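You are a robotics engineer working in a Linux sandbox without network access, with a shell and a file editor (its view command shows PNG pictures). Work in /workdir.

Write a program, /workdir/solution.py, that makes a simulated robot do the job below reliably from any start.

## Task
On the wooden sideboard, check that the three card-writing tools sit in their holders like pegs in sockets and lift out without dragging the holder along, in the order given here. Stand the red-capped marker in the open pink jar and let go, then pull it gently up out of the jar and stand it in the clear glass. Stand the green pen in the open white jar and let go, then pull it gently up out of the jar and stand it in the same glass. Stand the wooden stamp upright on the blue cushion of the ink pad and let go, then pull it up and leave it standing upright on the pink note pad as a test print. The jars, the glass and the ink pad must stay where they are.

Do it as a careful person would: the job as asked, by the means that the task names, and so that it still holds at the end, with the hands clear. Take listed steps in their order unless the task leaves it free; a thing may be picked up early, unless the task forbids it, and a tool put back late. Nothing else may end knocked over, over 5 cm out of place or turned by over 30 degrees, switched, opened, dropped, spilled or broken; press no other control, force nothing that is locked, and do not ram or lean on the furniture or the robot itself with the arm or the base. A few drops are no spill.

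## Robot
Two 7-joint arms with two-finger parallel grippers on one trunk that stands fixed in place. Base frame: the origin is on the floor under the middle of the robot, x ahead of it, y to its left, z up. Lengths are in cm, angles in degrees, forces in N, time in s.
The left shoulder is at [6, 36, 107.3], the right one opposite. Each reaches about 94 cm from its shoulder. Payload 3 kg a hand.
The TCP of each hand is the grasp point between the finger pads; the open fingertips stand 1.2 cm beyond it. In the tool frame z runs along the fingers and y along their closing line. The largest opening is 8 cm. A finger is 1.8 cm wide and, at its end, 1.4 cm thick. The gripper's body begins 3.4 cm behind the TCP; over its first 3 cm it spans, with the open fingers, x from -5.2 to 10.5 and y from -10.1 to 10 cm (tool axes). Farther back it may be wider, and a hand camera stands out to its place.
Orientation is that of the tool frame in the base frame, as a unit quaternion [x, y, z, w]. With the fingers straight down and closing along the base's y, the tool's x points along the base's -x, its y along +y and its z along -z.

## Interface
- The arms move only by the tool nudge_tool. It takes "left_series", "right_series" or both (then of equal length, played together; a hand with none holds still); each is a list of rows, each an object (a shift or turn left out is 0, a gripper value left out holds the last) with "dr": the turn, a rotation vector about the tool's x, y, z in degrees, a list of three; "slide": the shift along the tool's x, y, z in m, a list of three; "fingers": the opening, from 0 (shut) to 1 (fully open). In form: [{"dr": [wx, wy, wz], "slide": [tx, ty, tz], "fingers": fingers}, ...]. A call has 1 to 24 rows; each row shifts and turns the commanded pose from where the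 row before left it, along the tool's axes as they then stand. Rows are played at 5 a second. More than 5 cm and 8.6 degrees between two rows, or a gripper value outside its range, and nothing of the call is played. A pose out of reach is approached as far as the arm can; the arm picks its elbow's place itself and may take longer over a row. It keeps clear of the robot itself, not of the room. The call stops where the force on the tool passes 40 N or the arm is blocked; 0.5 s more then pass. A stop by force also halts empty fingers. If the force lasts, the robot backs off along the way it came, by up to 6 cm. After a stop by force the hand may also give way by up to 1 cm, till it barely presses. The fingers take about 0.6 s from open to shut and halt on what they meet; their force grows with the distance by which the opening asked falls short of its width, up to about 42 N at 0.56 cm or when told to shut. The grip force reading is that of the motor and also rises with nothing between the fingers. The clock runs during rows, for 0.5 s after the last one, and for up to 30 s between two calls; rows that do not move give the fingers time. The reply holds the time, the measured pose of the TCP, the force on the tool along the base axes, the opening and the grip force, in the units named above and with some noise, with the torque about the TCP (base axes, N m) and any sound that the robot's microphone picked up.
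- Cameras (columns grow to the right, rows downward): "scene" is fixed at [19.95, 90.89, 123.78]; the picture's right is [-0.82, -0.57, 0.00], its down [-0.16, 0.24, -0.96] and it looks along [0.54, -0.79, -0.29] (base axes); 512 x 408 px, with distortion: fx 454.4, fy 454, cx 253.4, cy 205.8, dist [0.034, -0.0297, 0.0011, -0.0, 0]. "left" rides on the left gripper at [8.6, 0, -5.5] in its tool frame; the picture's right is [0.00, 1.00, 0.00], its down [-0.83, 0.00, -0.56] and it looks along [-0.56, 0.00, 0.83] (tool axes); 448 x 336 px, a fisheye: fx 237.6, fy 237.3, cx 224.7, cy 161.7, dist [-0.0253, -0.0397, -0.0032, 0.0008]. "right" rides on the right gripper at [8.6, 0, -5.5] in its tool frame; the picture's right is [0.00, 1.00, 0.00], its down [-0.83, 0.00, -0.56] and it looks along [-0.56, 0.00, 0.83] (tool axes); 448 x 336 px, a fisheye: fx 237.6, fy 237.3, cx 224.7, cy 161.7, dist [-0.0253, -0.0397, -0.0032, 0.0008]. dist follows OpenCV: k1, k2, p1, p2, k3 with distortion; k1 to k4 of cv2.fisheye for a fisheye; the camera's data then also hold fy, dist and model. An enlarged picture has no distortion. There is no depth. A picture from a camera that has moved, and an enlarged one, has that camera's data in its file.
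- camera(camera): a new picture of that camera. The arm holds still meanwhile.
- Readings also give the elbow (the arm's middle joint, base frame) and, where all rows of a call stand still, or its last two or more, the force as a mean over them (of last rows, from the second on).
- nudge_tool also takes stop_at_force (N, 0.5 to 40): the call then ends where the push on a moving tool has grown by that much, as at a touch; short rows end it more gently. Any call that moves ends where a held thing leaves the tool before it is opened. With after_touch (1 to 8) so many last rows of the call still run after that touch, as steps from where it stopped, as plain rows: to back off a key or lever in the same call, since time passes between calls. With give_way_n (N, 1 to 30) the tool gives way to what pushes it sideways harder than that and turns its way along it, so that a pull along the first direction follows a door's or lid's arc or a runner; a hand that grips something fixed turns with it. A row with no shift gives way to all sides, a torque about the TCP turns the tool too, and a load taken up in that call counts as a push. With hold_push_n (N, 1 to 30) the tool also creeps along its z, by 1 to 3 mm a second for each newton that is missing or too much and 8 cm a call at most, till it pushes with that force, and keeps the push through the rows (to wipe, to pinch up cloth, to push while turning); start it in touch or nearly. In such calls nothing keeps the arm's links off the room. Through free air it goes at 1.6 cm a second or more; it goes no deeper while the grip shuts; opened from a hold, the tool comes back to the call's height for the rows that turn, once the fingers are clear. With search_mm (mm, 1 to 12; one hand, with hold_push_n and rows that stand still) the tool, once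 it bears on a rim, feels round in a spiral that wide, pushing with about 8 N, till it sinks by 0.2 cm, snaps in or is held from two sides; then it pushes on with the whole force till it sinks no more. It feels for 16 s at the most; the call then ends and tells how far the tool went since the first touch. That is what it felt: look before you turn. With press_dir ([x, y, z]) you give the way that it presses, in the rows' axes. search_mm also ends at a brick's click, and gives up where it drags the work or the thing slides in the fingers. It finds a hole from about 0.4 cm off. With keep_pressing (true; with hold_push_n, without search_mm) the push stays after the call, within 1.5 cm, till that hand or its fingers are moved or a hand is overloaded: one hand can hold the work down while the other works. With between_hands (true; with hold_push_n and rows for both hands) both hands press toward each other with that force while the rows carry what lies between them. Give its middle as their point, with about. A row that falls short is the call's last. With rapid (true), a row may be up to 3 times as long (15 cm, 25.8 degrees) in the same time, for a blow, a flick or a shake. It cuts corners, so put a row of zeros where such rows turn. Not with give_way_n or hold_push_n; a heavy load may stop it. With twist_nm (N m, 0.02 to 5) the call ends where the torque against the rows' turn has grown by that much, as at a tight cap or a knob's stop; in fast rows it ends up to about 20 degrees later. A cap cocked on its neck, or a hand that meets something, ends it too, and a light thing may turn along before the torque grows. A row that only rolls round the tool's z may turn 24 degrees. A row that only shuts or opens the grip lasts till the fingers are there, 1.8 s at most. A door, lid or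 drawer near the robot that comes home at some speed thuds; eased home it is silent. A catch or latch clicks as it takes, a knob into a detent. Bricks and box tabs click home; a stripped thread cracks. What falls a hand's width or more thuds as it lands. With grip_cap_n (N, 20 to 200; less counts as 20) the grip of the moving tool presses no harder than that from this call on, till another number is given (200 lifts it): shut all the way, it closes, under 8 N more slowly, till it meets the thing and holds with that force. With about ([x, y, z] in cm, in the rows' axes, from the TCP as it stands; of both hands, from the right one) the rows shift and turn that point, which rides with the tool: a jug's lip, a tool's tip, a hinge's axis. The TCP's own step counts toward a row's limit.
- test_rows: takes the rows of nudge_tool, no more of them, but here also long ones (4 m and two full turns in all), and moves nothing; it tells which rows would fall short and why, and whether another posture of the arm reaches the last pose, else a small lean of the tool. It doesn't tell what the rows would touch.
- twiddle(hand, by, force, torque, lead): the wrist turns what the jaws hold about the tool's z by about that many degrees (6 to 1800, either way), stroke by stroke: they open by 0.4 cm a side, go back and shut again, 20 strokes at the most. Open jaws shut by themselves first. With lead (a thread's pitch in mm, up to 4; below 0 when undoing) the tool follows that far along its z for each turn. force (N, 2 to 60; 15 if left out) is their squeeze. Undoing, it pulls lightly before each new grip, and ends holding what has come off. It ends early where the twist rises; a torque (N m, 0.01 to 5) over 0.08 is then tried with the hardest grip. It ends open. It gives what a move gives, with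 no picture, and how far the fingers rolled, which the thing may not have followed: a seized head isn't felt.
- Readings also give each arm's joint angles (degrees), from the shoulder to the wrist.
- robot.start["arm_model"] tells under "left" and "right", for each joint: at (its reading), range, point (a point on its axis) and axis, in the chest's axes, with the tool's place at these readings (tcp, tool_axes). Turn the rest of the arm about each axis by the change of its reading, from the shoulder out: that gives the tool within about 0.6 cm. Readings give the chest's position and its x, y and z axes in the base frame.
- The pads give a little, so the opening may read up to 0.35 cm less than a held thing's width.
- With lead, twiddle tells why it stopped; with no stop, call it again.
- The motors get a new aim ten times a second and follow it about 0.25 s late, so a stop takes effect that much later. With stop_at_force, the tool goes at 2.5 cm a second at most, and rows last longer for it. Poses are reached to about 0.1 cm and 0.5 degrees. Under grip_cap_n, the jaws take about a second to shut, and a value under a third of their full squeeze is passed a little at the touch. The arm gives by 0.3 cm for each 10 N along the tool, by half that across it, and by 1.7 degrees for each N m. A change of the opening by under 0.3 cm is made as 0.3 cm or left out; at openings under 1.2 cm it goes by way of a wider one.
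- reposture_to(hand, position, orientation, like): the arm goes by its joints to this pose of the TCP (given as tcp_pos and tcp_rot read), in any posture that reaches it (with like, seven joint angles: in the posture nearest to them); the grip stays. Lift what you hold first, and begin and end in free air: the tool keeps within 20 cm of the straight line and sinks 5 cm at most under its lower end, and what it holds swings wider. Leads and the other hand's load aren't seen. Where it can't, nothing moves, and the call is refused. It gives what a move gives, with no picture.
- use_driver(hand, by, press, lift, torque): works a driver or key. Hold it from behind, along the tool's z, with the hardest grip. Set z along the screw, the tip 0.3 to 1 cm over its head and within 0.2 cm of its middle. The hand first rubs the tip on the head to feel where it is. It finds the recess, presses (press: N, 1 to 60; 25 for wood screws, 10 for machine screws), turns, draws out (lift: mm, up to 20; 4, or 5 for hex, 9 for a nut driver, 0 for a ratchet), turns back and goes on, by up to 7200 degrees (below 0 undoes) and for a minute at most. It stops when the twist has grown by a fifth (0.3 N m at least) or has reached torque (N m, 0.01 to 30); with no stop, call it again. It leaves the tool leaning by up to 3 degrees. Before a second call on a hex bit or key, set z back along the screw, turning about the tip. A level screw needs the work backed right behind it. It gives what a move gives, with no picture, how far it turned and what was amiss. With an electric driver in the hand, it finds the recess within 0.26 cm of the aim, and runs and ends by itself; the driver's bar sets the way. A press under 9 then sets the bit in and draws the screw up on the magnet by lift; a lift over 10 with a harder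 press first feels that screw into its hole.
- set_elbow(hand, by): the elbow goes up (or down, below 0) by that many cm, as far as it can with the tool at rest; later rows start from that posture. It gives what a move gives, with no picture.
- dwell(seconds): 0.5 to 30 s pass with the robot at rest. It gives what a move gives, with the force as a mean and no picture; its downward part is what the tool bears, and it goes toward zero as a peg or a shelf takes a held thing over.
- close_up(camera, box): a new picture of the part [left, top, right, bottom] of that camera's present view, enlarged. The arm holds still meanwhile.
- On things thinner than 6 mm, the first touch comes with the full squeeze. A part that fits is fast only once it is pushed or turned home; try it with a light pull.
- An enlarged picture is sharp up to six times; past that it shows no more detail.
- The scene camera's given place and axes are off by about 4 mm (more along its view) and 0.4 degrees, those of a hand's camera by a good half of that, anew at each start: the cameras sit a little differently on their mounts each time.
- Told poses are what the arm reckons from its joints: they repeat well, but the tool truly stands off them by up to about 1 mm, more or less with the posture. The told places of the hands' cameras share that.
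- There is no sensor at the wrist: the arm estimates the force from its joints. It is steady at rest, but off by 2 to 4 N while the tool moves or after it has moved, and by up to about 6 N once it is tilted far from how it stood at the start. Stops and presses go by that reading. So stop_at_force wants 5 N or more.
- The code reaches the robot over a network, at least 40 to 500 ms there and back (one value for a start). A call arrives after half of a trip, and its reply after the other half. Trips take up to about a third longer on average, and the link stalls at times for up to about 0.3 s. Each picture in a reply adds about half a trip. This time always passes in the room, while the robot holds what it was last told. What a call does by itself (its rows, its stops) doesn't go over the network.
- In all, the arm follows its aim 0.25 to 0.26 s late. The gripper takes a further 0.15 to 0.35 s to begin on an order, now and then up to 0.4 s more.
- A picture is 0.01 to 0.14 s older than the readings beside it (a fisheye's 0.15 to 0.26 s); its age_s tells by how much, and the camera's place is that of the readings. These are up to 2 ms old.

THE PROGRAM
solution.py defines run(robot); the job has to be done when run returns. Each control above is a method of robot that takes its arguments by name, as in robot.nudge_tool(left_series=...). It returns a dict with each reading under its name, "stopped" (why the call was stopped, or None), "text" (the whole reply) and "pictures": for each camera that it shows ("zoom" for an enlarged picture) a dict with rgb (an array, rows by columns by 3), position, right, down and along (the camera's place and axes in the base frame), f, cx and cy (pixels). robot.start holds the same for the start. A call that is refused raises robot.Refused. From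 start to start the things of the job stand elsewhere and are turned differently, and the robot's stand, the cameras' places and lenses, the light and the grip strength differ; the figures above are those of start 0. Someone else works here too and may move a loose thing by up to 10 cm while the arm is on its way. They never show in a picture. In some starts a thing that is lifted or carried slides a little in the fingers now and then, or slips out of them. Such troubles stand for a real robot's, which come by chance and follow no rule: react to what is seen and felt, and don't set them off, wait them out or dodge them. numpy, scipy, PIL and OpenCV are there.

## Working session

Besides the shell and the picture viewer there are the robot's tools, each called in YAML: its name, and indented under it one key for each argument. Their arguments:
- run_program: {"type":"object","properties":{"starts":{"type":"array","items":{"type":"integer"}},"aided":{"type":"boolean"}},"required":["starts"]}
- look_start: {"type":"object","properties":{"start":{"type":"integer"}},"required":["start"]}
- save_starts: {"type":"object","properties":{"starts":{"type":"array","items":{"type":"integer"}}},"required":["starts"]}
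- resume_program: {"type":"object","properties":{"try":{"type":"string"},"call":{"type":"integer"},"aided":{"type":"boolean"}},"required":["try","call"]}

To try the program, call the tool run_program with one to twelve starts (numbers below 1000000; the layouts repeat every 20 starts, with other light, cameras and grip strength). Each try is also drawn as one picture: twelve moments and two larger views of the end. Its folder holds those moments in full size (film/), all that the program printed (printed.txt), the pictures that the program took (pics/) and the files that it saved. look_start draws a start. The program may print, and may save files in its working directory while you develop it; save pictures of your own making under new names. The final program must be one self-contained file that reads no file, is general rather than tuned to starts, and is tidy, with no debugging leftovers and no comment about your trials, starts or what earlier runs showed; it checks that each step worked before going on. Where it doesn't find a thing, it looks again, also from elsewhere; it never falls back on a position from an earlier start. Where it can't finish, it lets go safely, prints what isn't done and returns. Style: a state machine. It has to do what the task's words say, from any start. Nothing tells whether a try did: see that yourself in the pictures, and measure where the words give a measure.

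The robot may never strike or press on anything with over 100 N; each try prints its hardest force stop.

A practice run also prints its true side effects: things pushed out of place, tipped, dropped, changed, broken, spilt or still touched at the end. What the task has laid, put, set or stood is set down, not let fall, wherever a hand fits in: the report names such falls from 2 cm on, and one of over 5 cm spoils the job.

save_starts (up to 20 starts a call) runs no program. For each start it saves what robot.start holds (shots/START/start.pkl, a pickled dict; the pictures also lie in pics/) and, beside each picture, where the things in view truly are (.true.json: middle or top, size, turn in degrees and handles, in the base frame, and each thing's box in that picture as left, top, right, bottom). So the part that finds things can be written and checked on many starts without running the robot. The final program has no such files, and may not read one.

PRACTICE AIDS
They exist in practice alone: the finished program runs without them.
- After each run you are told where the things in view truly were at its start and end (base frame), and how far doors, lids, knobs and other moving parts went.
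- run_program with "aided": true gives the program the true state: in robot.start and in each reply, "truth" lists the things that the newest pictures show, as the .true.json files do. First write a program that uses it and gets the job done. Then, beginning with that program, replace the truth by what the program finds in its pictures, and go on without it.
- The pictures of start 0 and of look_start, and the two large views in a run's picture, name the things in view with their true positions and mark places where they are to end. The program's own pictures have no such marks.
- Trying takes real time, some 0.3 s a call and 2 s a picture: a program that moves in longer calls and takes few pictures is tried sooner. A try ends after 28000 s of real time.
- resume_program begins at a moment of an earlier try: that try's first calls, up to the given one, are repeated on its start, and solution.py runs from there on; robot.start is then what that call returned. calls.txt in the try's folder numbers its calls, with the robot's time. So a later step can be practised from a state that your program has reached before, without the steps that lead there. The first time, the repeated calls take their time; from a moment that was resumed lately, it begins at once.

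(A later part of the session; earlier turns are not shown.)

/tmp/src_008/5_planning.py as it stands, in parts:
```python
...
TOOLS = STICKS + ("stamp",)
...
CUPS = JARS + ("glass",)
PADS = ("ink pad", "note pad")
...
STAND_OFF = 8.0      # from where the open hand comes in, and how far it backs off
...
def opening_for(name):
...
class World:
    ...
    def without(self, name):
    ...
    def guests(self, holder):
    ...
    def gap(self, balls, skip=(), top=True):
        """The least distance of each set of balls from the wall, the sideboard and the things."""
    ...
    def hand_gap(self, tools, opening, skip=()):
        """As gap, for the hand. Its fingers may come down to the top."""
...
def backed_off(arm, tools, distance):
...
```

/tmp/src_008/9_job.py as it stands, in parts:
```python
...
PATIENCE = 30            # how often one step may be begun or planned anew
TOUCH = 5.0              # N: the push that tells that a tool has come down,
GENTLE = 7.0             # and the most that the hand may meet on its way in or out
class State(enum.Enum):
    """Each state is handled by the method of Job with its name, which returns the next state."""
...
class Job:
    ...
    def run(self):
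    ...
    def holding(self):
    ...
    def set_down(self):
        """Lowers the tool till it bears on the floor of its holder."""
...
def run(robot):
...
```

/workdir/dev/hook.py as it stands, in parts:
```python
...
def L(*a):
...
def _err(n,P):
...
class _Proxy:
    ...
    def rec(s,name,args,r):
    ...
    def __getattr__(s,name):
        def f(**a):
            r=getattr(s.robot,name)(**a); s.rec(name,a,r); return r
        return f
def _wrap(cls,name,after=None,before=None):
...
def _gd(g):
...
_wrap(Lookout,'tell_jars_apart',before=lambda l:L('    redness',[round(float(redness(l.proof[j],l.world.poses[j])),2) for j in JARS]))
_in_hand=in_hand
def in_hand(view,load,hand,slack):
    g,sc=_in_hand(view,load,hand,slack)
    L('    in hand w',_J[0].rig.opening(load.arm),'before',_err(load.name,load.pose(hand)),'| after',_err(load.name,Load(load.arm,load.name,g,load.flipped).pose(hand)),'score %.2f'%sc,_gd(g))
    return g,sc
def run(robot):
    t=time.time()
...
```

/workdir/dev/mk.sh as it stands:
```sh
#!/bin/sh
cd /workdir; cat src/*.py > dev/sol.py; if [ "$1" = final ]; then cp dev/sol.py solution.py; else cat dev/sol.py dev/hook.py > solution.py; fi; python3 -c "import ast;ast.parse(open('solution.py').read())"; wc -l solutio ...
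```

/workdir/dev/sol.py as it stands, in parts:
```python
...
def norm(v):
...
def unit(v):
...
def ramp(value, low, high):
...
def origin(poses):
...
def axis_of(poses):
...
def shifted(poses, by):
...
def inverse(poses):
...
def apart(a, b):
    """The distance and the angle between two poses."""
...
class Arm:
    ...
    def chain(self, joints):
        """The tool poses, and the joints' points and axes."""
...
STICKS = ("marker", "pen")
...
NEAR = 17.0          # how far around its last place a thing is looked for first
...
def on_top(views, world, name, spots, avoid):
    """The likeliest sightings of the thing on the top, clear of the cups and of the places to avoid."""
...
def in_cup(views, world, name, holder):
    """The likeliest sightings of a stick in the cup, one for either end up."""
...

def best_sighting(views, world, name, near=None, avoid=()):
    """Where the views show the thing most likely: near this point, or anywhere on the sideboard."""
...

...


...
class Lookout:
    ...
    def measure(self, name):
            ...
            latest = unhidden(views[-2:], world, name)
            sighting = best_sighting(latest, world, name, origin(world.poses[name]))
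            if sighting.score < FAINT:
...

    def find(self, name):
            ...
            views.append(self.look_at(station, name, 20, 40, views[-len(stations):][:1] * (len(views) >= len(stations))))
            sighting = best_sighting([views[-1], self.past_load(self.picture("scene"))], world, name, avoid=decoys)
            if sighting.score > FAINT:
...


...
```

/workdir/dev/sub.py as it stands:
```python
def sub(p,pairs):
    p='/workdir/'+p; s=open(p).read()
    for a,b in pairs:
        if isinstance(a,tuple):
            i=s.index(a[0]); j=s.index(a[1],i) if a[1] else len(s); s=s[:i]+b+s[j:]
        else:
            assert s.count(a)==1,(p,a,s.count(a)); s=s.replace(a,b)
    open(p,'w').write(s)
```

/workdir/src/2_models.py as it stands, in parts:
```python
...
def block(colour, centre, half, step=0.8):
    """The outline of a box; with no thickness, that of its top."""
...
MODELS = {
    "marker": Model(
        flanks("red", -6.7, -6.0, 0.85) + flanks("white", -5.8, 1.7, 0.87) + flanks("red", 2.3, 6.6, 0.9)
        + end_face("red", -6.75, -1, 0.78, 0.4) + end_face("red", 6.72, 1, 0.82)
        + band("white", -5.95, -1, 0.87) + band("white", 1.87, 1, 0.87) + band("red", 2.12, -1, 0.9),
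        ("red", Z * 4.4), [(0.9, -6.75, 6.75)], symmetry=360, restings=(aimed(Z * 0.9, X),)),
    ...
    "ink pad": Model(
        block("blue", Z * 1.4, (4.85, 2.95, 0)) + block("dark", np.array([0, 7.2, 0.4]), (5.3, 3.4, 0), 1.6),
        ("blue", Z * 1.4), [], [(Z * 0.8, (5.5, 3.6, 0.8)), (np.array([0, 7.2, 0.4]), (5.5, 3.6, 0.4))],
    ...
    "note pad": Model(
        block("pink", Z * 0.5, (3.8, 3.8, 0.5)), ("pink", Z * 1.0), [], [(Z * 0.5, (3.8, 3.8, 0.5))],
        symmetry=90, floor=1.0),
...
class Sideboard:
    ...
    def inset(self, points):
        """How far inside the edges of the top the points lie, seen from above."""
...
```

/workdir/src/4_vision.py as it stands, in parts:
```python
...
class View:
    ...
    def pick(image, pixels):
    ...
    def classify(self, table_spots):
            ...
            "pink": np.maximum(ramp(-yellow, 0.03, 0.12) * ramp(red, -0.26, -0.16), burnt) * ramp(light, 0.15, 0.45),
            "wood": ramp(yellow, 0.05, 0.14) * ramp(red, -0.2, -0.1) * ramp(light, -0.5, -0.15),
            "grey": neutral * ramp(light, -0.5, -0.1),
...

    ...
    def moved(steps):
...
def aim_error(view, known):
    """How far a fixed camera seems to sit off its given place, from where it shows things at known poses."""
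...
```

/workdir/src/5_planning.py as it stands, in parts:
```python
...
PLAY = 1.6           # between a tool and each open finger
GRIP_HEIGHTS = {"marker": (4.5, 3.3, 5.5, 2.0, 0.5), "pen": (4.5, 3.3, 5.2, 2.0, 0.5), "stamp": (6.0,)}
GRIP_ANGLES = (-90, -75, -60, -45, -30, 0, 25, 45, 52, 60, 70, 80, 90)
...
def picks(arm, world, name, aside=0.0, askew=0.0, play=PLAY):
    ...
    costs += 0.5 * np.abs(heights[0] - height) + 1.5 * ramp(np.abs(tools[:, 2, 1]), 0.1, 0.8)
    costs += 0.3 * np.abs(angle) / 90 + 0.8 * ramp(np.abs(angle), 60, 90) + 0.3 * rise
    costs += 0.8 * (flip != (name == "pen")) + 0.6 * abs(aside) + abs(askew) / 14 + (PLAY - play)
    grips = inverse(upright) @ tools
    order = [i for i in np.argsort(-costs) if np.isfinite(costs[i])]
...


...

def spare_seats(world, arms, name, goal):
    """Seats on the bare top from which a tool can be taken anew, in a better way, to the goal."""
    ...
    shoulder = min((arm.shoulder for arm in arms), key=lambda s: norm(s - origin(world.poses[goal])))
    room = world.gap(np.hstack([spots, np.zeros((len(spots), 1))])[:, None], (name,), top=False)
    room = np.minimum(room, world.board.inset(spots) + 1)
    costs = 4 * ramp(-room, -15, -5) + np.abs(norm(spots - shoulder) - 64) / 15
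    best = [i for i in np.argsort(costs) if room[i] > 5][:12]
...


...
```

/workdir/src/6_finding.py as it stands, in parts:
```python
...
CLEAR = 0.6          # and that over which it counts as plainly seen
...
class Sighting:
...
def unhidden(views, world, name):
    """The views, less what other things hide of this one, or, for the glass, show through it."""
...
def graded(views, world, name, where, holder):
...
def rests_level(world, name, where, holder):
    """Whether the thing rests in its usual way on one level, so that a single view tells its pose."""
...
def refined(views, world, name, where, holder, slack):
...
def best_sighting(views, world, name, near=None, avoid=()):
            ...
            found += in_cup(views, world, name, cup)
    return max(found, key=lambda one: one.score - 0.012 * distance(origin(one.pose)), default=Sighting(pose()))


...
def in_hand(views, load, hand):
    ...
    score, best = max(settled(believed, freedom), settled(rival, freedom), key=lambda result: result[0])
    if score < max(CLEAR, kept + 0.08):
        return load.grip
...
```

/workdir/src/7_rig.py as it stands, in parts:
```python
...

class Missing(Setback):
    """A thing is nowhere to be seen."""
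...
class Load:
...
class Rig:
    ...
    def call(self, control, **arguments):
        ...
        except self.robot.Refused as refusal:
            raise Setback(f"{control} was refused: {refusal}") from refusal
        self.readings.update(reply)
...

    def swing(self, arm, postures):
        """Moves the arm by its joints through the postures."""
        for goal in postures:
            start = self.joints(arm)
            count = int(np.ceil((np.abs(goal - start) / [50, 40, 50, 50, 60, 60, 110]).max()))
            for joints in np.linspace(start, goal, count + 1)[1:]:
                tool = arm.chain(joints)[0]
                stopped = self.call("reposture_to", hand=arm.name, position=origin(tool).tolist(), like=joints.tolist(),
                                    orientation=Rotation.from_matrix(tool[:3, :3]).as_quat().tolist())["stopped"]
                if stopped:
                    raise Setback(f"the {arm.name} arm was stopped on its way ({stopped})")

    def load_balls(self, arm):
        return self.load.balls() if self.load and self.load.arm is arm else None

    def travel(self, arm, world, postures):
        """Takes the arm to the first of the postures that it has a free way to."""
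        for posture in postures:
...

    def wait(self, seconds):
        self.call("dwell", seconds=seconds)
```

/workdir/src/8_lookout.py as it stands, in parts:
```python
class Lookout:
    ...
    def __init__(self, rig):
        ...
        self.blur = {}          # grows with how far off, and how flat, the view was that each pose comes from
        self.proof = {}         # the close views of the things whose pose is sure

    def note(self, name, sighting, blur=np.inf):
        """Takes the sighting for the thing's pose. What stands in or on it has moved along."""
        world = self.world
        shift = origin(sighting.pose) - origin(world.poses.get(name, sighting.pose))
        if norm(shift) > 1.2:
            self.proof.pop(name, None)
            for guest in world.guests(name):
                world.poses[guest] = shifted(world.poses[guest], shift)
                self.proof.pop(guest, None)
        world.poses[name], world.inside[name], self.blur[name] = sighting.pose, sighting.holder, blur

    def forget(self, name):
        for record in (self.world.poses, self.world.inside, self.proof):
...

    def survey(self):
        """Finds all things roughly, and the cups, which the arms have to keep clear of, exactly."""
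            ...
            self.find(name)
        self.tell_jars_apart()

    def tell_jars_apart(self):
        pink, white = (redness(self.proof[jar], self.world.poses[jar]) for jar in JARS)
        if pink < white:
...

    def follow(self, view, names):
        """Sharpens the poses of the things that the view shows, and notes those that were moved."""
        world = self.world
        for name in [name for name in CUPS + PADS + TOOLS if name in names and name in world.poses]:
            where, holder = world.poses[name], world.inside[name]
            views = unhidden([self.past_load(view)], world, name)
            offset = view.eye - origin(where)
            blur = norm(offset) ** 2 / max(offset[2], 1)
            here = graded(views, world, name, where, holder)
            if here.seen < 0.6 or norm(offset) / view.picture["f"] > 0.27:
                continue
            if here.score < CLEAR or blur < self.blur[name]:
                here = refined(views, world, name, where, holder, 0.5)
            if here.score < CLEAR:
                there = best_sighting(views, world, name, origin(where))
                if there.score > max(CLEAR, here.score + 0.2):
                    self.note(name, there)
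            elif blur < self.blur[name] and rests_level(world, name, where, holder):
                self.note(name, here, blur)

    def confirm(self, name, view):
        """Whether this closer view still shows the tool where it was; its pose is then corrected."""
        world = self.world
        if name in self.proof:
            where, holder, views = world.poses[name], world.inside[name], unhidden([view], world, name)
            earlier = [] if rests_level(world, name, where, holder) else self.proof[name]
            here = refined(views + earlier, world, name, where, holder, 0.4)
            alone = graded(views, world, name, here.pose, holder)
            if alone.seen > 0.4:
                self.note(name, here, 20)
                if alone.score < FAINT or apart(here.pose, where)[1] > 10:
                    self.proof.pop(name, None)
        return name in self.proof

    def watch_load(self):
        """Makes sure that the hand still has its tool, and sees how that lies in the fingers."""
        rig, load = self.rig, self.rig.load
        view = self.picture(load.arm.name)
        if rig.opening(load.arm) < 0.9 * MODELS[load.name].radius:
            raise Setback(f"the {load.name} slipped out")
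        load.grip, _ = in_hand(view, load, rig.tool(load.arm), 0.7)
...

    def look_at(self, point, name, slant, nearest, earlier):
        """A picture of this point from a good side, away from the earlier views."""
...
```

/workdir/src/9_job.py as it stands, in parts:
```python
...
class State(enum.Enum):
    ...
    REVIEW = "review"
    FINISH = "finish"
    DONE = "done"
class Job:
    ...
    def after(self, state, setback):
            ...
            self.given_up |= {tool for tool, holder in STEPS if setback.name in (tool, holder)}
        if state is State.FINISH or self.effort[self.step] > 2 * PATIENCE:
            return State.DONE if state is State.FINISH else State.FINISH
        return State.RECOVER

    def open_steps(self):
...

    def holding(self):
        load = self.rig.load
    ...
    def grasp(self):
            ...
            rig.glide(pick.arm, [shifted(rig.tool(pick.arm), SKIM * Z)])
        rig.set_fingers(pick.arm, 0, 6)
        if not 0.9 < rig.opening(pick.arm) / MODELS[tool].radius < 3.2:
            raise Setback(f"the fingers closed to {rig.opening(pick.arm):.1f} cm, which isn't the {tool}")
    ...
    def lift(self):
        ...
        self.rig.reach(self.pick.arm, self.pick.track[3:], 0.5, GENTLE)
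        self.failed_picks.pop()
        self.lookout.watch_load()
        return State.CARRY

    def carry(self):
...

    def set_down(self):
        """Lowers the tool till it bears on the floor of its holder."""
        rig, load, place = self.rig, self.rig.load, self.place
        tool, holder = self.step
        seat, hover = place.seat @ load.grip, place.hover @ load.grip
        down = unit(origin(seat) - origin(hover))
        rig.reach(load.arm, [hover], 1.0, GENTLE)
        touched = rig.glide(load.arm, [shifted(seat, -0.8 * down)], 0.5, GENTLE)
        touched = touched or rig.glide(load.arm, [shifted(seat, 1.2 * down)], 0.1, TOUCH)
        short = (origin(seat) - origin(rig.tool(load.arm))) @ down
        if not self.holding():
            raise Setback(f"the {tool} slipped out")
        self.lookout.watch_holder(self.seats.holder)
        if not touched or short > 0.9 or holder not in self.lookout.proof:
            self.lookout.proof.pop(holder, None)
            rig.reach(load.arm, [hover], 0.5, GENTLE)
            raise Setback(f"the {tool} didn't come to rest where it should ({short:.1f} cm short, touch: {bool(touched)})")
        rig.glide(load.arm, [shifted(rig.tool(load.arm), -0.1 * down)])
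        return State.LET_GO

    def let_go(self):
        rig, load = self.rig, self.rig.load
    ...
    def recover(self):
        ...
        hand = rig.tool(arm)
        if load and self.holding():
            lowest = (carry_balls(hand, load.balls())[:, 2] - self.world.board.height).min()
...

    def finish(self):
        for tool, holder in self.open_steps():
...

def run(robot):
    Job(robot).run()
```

```bash
cd /workdir/dev && python3 - <<'EOF'
from sub import sub
sub('src/4_vision.py',[
('''ramp(yellow, 0.05, 0.14) * ramp(red, -0.2, -0.1) * ramp(light, -0.5, -0.15),''','''ramp(yellow, 0.06, 0.15) * ramp(-yellow, -0.52, -0.4) * ramp(red, -0.17, -0.1) * ramp(light, -1.3, -0.9),'''),
])
sub('src/2_models.py',[
('block("pink", Z * 0.5, (3.8, 3.8, 0.5))','block("pink", Z * 0.95, (3.8, 3.8, 0))'),
('block("blue", Z * 1.4,','block("blue", Z * 1.3,'),
])
sub('src/5_planning.py',[
('''    costs += 0.3 * np.abs(angle) / 90 + 0.8 * ramp(np.abs(angle), 60, 90) + 0.3 * rise
''','''    costs += 0.3 * np.abs(angle) / 90 + 0.8 * ramp(np.abs(angle), 60, 90) + 0.3 * rise
    costs += 1.5 * ramp(-angle, 0, 30)      # the hand's camera would see the tool end-on
'''),
])
sub('src/6_finding.py',[
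('kept + 0.08','kept + 0.06'),
('''    return max(found, key=lambda one: one.score - 0.012 * distance(origin(one.pose)), default=Sighting(pose()))
''','''
    def merit(one):
        toppled = name == "stamp" and axis_of(one.pose)[2] < 0.9
        return one.score - 0.012 * distance(origin(one.pose)) - 0.1 * toppled

    return max(found, key=merit, default=Sighting(pose()))
'''),
])
sub('src/7_rig.py',[
('''class Missing(Setback):''','''class Refusal(Setback):
    """The robot wouldn't make a move."""


class Missing(Setback):'''),
('raise Setback(f"{control} was refused','raise Refusal(f"{control} was refused'),
(('    def swing(self','    def load_balls'),'''    def swing(self, arm, postures):
        """Moves the arm by its joints through the postures; where that is refused, by rows along the same way."""
        for goal in postures:
            start = self.joints(arm)
            count = int(np.ceil((np.abs(goal - start) / [50, 40, 50, 50, 60, 60, 110]).max()))
            for joints in np.linspace(start, goal, count + 1)[1:]:
                way = arm.chain(np.linspace(self.joints(arm), joints, 5)[1:])[0]
                turned = Rotation.from_matrix(way[-1, :3, :3]).as_quat()
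                try:
                    stopped = self.call("reposture_to", hand=arm.name, position=origin(way[-1]).tolist(),
                                        orientation=turned.tolist(), like=joints.tolist())["stopped"]
                except Refusal:
                    stopped = self.glide(arm, way, 2.0)
                if stopped:
                    raise Setback(f"the {arm.name} arm was stopped on its way ({stopped})")

'''),
('''    def wait(self, seconds):
        self.call("dwell", seconds=seconds)
''','''    def holds(self, arm, name):
        """Whether the fingers, told to grip the tool, have stopped on something as thick as that."""
        return abs(self.opening(arm) - 2 * MODELS[name].radius) < BITE - 0.17
'''),
])
sub('src/5_planning.py',[
('''GRIP_HEIGHTS =''','''BITE = 0.6           # how much narrower than a tool the fingers are told to close
GRIP_HEIGHTS ='''),
])
sub('src/8_lookout.py',[
(('    def note(self','    def forget'),'''    def note(self, name, sighting, blur=np.inf):
        """Takes the sighting for the thing's pose. What stands in or on it has moved along."""
        world = self.world
        shift = origin(sighting.pose) - origin(world.poses.get(name, sighting.pose))
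        if norm(shift) > 1.2:
            self.proof.pop(name, None)
            for guest in world.guests(name):
                world.poses[guest] = shifted(world.poses[guest], shift)
                self.proof.pop(guest, None)
        world.poses[name], world.inside[name], self.blur[name] = sighting.pose, sighting.holder, blur

'''),
('''        self.tell_jars_apart()

''','''        self.tell_jars_apart()
        self.rig.camera_errors["scene"] = aim_error(self.first_views[0], {cup: self.world.poses[cup] for cup in CUPS})

'''),
(('    def follow(self','    def look_at('),'''    def follow(self, view, names):
        """Sharpens the poses of the things that the view shows, and notes those that were moved."""
        world = self.world
        for name in [name for name in CUPS + PADS + TOOLS if name in names and name in world.poses]:
            where, holder = world.poses[name], world.inside[name]
            views = unhidden([self.past_load(view)], world, name)
            offset = view.eye - origin(where)
            blur = max(norm(offset), 22) ** 2 / max(offset[2], 1)
            here = graded(views, world, name, where, holder)
            plain = here.seen > 0.6 and norm(offset) / view.picture["f"] < 0.27 and unit(offset)[2] > 0.25
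            if not plain or not rests_level(world, name, where, holder):
                continue
            if here.score < CLEAR or blur < self.blur[name]:
                here = refined(views, world, name, where, holder, 0.4)
            if here.score < CLEAR:
                there = best_sighting(views, world, name, origin(where))
                if there.score > max(CLEAR + 0.1, here.score + 0.3):
                    self.proof.pop(name, None)
                    self.note(name, there)
            elif blur < self.blur[name] and here.score > CLEAR + 0.15:
                self.note(name, here, blur)

    def confirm(self, name, view):
        """Whether this closer view still shows the tool where it was; its pose is then corrected."""
        world = self.world
        if name not in self.proof:
            return False
        where, holder, views = world.poses[name], world.inside[name], unhidden([view], world, name)
        earlier = [] if rests_level(world, name, where, holder) else self.proof[name]
        here = refined(views + earlier, world, name, where, holder, 0.4)
        alone = graded(views, world, name, here.pose, holder)
        if alone.score > 0.5 and apart(here.pose, where)[1] < 10:
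            self.note(name, here, 20)
        elif alone.seen > 0.4 and norm(origin(where) - self.doubted.get(name, np.inf)) > 1.0:
            self.doubted[name] = origin(where)
            del self.proof[name]
        return name in self.proof

    def watch(self, names):
        """Sees how the tool lies in the fingers, and whether these things are still in their places."""
        rig, load = self.rig, self.rig.load
        views = [self.picture(load.arm.name), self.picture("scene")]
        if not rig.holds(load.arm, load.name):
            raise Setback(f"the {load.name} slipped out")
        if self.world.hand_gap(rig.tool(load.arm), rig.opening(load.arm)) > 6:
            load.grip = in_hand(views, load, rig.tool(load.arm))
        for view in views:
            self.follow(view, names)

'''),
('''        self.proof = {}         # the close views of the things whose pose is sure
''','''        self.proof = {}         # the close views of the things whose pose is sure
        self.doubted = {}       # where a tool wasn't confirmed; if it is measured there again, that holds
'''),
])
sub('src/8_lookout.py',[
('''    def watch(self, names):
        """Sees how the tool lies in the fingers, and whether these things are still in their places."""''','''    def watch(self, names, in_free_air=True):
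        """Sees whether these things are still in their places, and how the tool lies in the fingers."""'''),
('''        if self.world.hand_gap(rig.tool(load.arm), rig.opening(load.arm)) > 6:
''','''        if in_free_air:
'''),
])
sub('src/9_job.py',[
(('    def holding(self)','    def survey'),''),
('''        rig.set_fingers(pick.arm, 0, 6)
        if not 0.9 < rig.opening(pick.arm) / MODELS[tool].radius < 3.2:''','''        rig.set_fingers(pick.arm, 2 * MODELS[tool].radius - BITE, 6)
        if not rig.holds(pick.arm, tool):'''),
('''        self.failed_picks.pop()
        self.lookout.watch_load()''','''        self.failed_picks.pop()
        self.lookout.watch(MODELS)'''),
('''        self.lookout.watch_load()
        if holder not in self.lookout.proof or apart(inverse(load.grip), inverse(grip))[0] > 1.0:''',
'''        self.lookout.watch(MODELS)
        if holder not in self.lookout.proof or apart(inverse(load.grip), inverse(grip))[0] > 1.0:'''),
(('    def set_down(self)','    def let_go'),'''    def set_down(self):
        """Lowers the tool till it bears on the floor of its holder."""
        rig, load, place = self.rig, self.rig.load, self.place
        tool, holder = self.step[0], self.seats.holder
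        seat, hover = place.seat @ load.grip, place.hover @ load.grip
        down = unit(origin(seat) - origin(hover))
        rig.reach(load.arm, [hover], 1.0, GENTLE)
        touched = rig.glide(load.arm, [shifted(seat, -0.8 * down)], 0.5, GENTLE)
        touched = touched or rig.glide(load.arm, [shifted(seat, 1.6 * down)], 0.1, TOUCH)
        short = (origin(seat) - origin(rig.tool(load.arm))) @ down
        self.lookout.watch([holder], in_free_air=False)
        if not touched or short > (1.5 if holder in CUPS else 0.9) or (holder and holder not in self.lookout.proof):
            rig.reach(load.arm, [hover], 0.5, GENTLE)
            raise Setback(f"the {tool} didn't come to rest where it should")
        rig.glide(load.arm, [shifted(rig.tool(load.arm), -0.1 * down)])
        return State.LET_GO

'''),
('''        if load and self.holding():''','''        if load and rig.holds(arm, load.name):'''),
('''            self.lookout.watch_load()
            return State.CARRY
        if load:''','''            self.lookout.watch(MODELS)
            return State.CARRY
        if load:'''),
('''        if state is State.FINISH or self.effort[self.step] > 2 * PATIENCE:
            return State.DONE if state is State.FINISH else State.FINISH
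        return State.RECOVER
''','''        if self.effort[self.step] <= 2 * PATIENCE and state is not State.FINISH:
            return State.RECOVER
        return {State.ABANDON: State.FINISH, State.FINISH: State.DONE}.get(state, State.ABANDON)
'''),
('''    FINISH = "finish"''','''    ABANDON = "abandon"
    FINISH = "finish"'''),
('''    def finish(self):''','''    def abandon(self):
        """Lowers what a hand still holds onto the nearest free part of the top, and lets it go."""
        rig, world, load = self.rig, self.world, self.rig.load
        if load:
            hand = rig.tool(load.arm)
            spots = world.board.spots(2.0)
            ways = spots - origin(load.pose(hand))
            way = ways[np.argmin(norm(ways) + 10 * np.maximum(10 - free_room(world, spots), 0))]
            rig.glide(load.arm, [shifted(hand, way * [1, 1, 0])], 1.0, GENTLE)
            rig.glide(load.arm, [shifted(rig.tool(load.arm), way * Z)], 0.3, TOUCH)
            rig.set_fingers(load.arm, opening_for(load.name), 8)
            rig.load = None
            rig.glide(load.arm, [backed_off(load.arm, rig.tool(load.arm), STAND_OFF)], 0.6, GENTLE)
        return State.FINISH

    def finish(self):'''),
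])
sub('src/5_planning.py',[
('''def spare_seats(''','''def free_room(world, spots):
    """How far these spots on the top are from all things and from its edges."""
    return np.minimum(world.gap(np.hstack([spots, 0 * spots[:, :1]])[:, None], top=False), world.board.inset(spots) + 1)


def spare_seats('''),
('''    room = world.gap(np.hstack([spots, np.zeros((len(spots), 1))])[:, None], (name,), top=False)
    room = np.minimum(room, world.board.inset(spots) + 1)
''','''    room = free_room(world.without(name), spots)
'''),
])
sub('dev/hook.py',[
(('_in_hand=in_hand','def run(robot)'),'''_in_hand=in_hand
def in_hand(views,load,hand):
    g=_in_hand(views,load,hand)
    L('    in hand w',_J[0].rig.opening(load.arm),_gd(load.grip),_err(load.name,load.pose(hand))[:24],'kept' if g is load.grip else '| NEW '+_gd(g)+' '+_err(load.name,Load(load.arm,load.name,g,load.flipped).pose(hand))[:24])
    return g
'''),
('''            r=getattr(s.robot,name)(**a); s.rec(name,a,r); return r
''','''            try: r=getattr(s.robot,name)(**a)
            except s.Refused as e:
                L('   REFUSED',name,e,{k:np.round(v,1).tolist() for k,v in a.items() if k in('position','like')},[_J[0].rig.joints(x).tolist() for x in _J[0].rig.arms if x.name==a.get('hand')]); raise
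            s.rec(name,a,r); return r
'''),
])
EOF
cd ..; dev/mk.sh; cd dev; export OMP_NUM_THREADS=1; timeout 500 python3 j4.py "stamp" > /tmp/a.txt & timeout 500 python3 j4.py "note pad,ink pad" > /tmp/b.txt; wait; cat /tmp/a.txt /tmp/b.txt
```

```text
1838 solution.py
('stamp', 'far') 59 err med 0.23 p90 0.41  >1: 0 score p10 0.90 med 0.97 []
('stamp', 'flat') 36 err med 0.40 p90 1.16  >1: 5 score p10 0.70 med 0.86 [('1c172', 1.6, 0.65, 0.67), ('1c229', 2.8, 0.72, 0.58), ('6c54', 1.6, 0.72, 0.5)]
('stamp', 'near') 15 err med 0.21 p90 0.32  >1: 0 score p10 0.85 med 1.01 []
('stamp', 'scene') 26 err med 0.87 p90 2.19  >1: 12 score p10 0.70 med 1.05 [('s46s', 4.4, 0.69, 0.14)]
('ink pad', 'far') 73 err med 0.46 p90 0.70  >1: 0 score p10 0.74 med 0.83 []
('ink pad', 'flat') 62 err med 0.42 p90 1.08  >1: 7 score p10 0.74 med 0.97 [('0c99', 111.3, 0.0, 0.17), ('1c438', 2.4, 0.36, 0.33), ('3c94', 116.9, 0.0, 0.28)]
('ink pad', 'near') 37 err med 0.47 p90 0.71  >1: 2 score p10 0.59 med 0.84 [('0c139', 0.7, 0.74, 0.8), ('2c40', 0.7, 0.78, 0.92), ('2c224', 0.8, 0.78, 0.88), ('2c229', 2.7, 0.4, 0.96), ('3c177', 4.3, 0.39, 0.81)]
('ink pad', 'scene') 45 err med 0.82 p90 2.49  >1: 20 score p10 0.93 med 1.03 [('s46s', 3.9, 0.77, 0.05)]
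('note pad', 'far') 75 err med 0.26 p90 0.37  >1: 0 score p10 1.17 med 1.25 []
('note pad', 'flat') 40 err med 0.29 p90 0.64  >1: 0 score p10 1.02 med 1.20 []
('note pad', 'near') 41 err med 0.23 p90 0.39  >1: 0 score p10 1.19 med 1.25 [('0c194', 0.8, 0.94, 0.63)]
('note pad', 'scene') 57 err med 1.06 p90 2.05  >1: 29 score p10 1.09 med 1.18 [('s32s', 9.1, 0.49, 0.01)]
```

```bash
cd /workdir/dev && python3 - <<'EOF'
from sub import sub
sub('src/6_finding.py',[
(('def best_sighting(','    def merit'),'''def best_sighting(views, world, name, avoid=()):
    """Where the views show the thing most likely: near its last place or, with none, anywhere on the sideboard."""
    last = world.poses.get(name)

    def distance(points):
        return np.zeros(points.shape[:-1]) if last is None else norm((points - origin(last))[..., :2])

    spots = world.board.spots(0.6)
    found = on_top(views, world, name, spots[distance(spots) < NEAR], avoid)
    if last is not None:
        found.append(refined(views, world, name, last, world.inside[name], 0.7))
    for cup in CUPS:
        if name in STICKS and cup in world.poses and distance(origin(world.poses[cup])) < NEAR:
            found += in_cup(views, world, name, cup)

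'''),
])
sub('src/8_lookout.py',[
('best_sighting(views, world, name, origin(where))','best_sighting(views, world, name)'),
('best_sighting(latest, world, name, origin(world.poses[name]))','best_sighting(latest, world, name)'),
('world, name, avoid=decoys)','world, name, decoys)'),
])
EOF
cd ..; dev/mk.sh; python3 -m pyflakes dev/sol.py 2>&1 | head
```

```text
1842 solution.py
python3.13: No module named pyflakes
```

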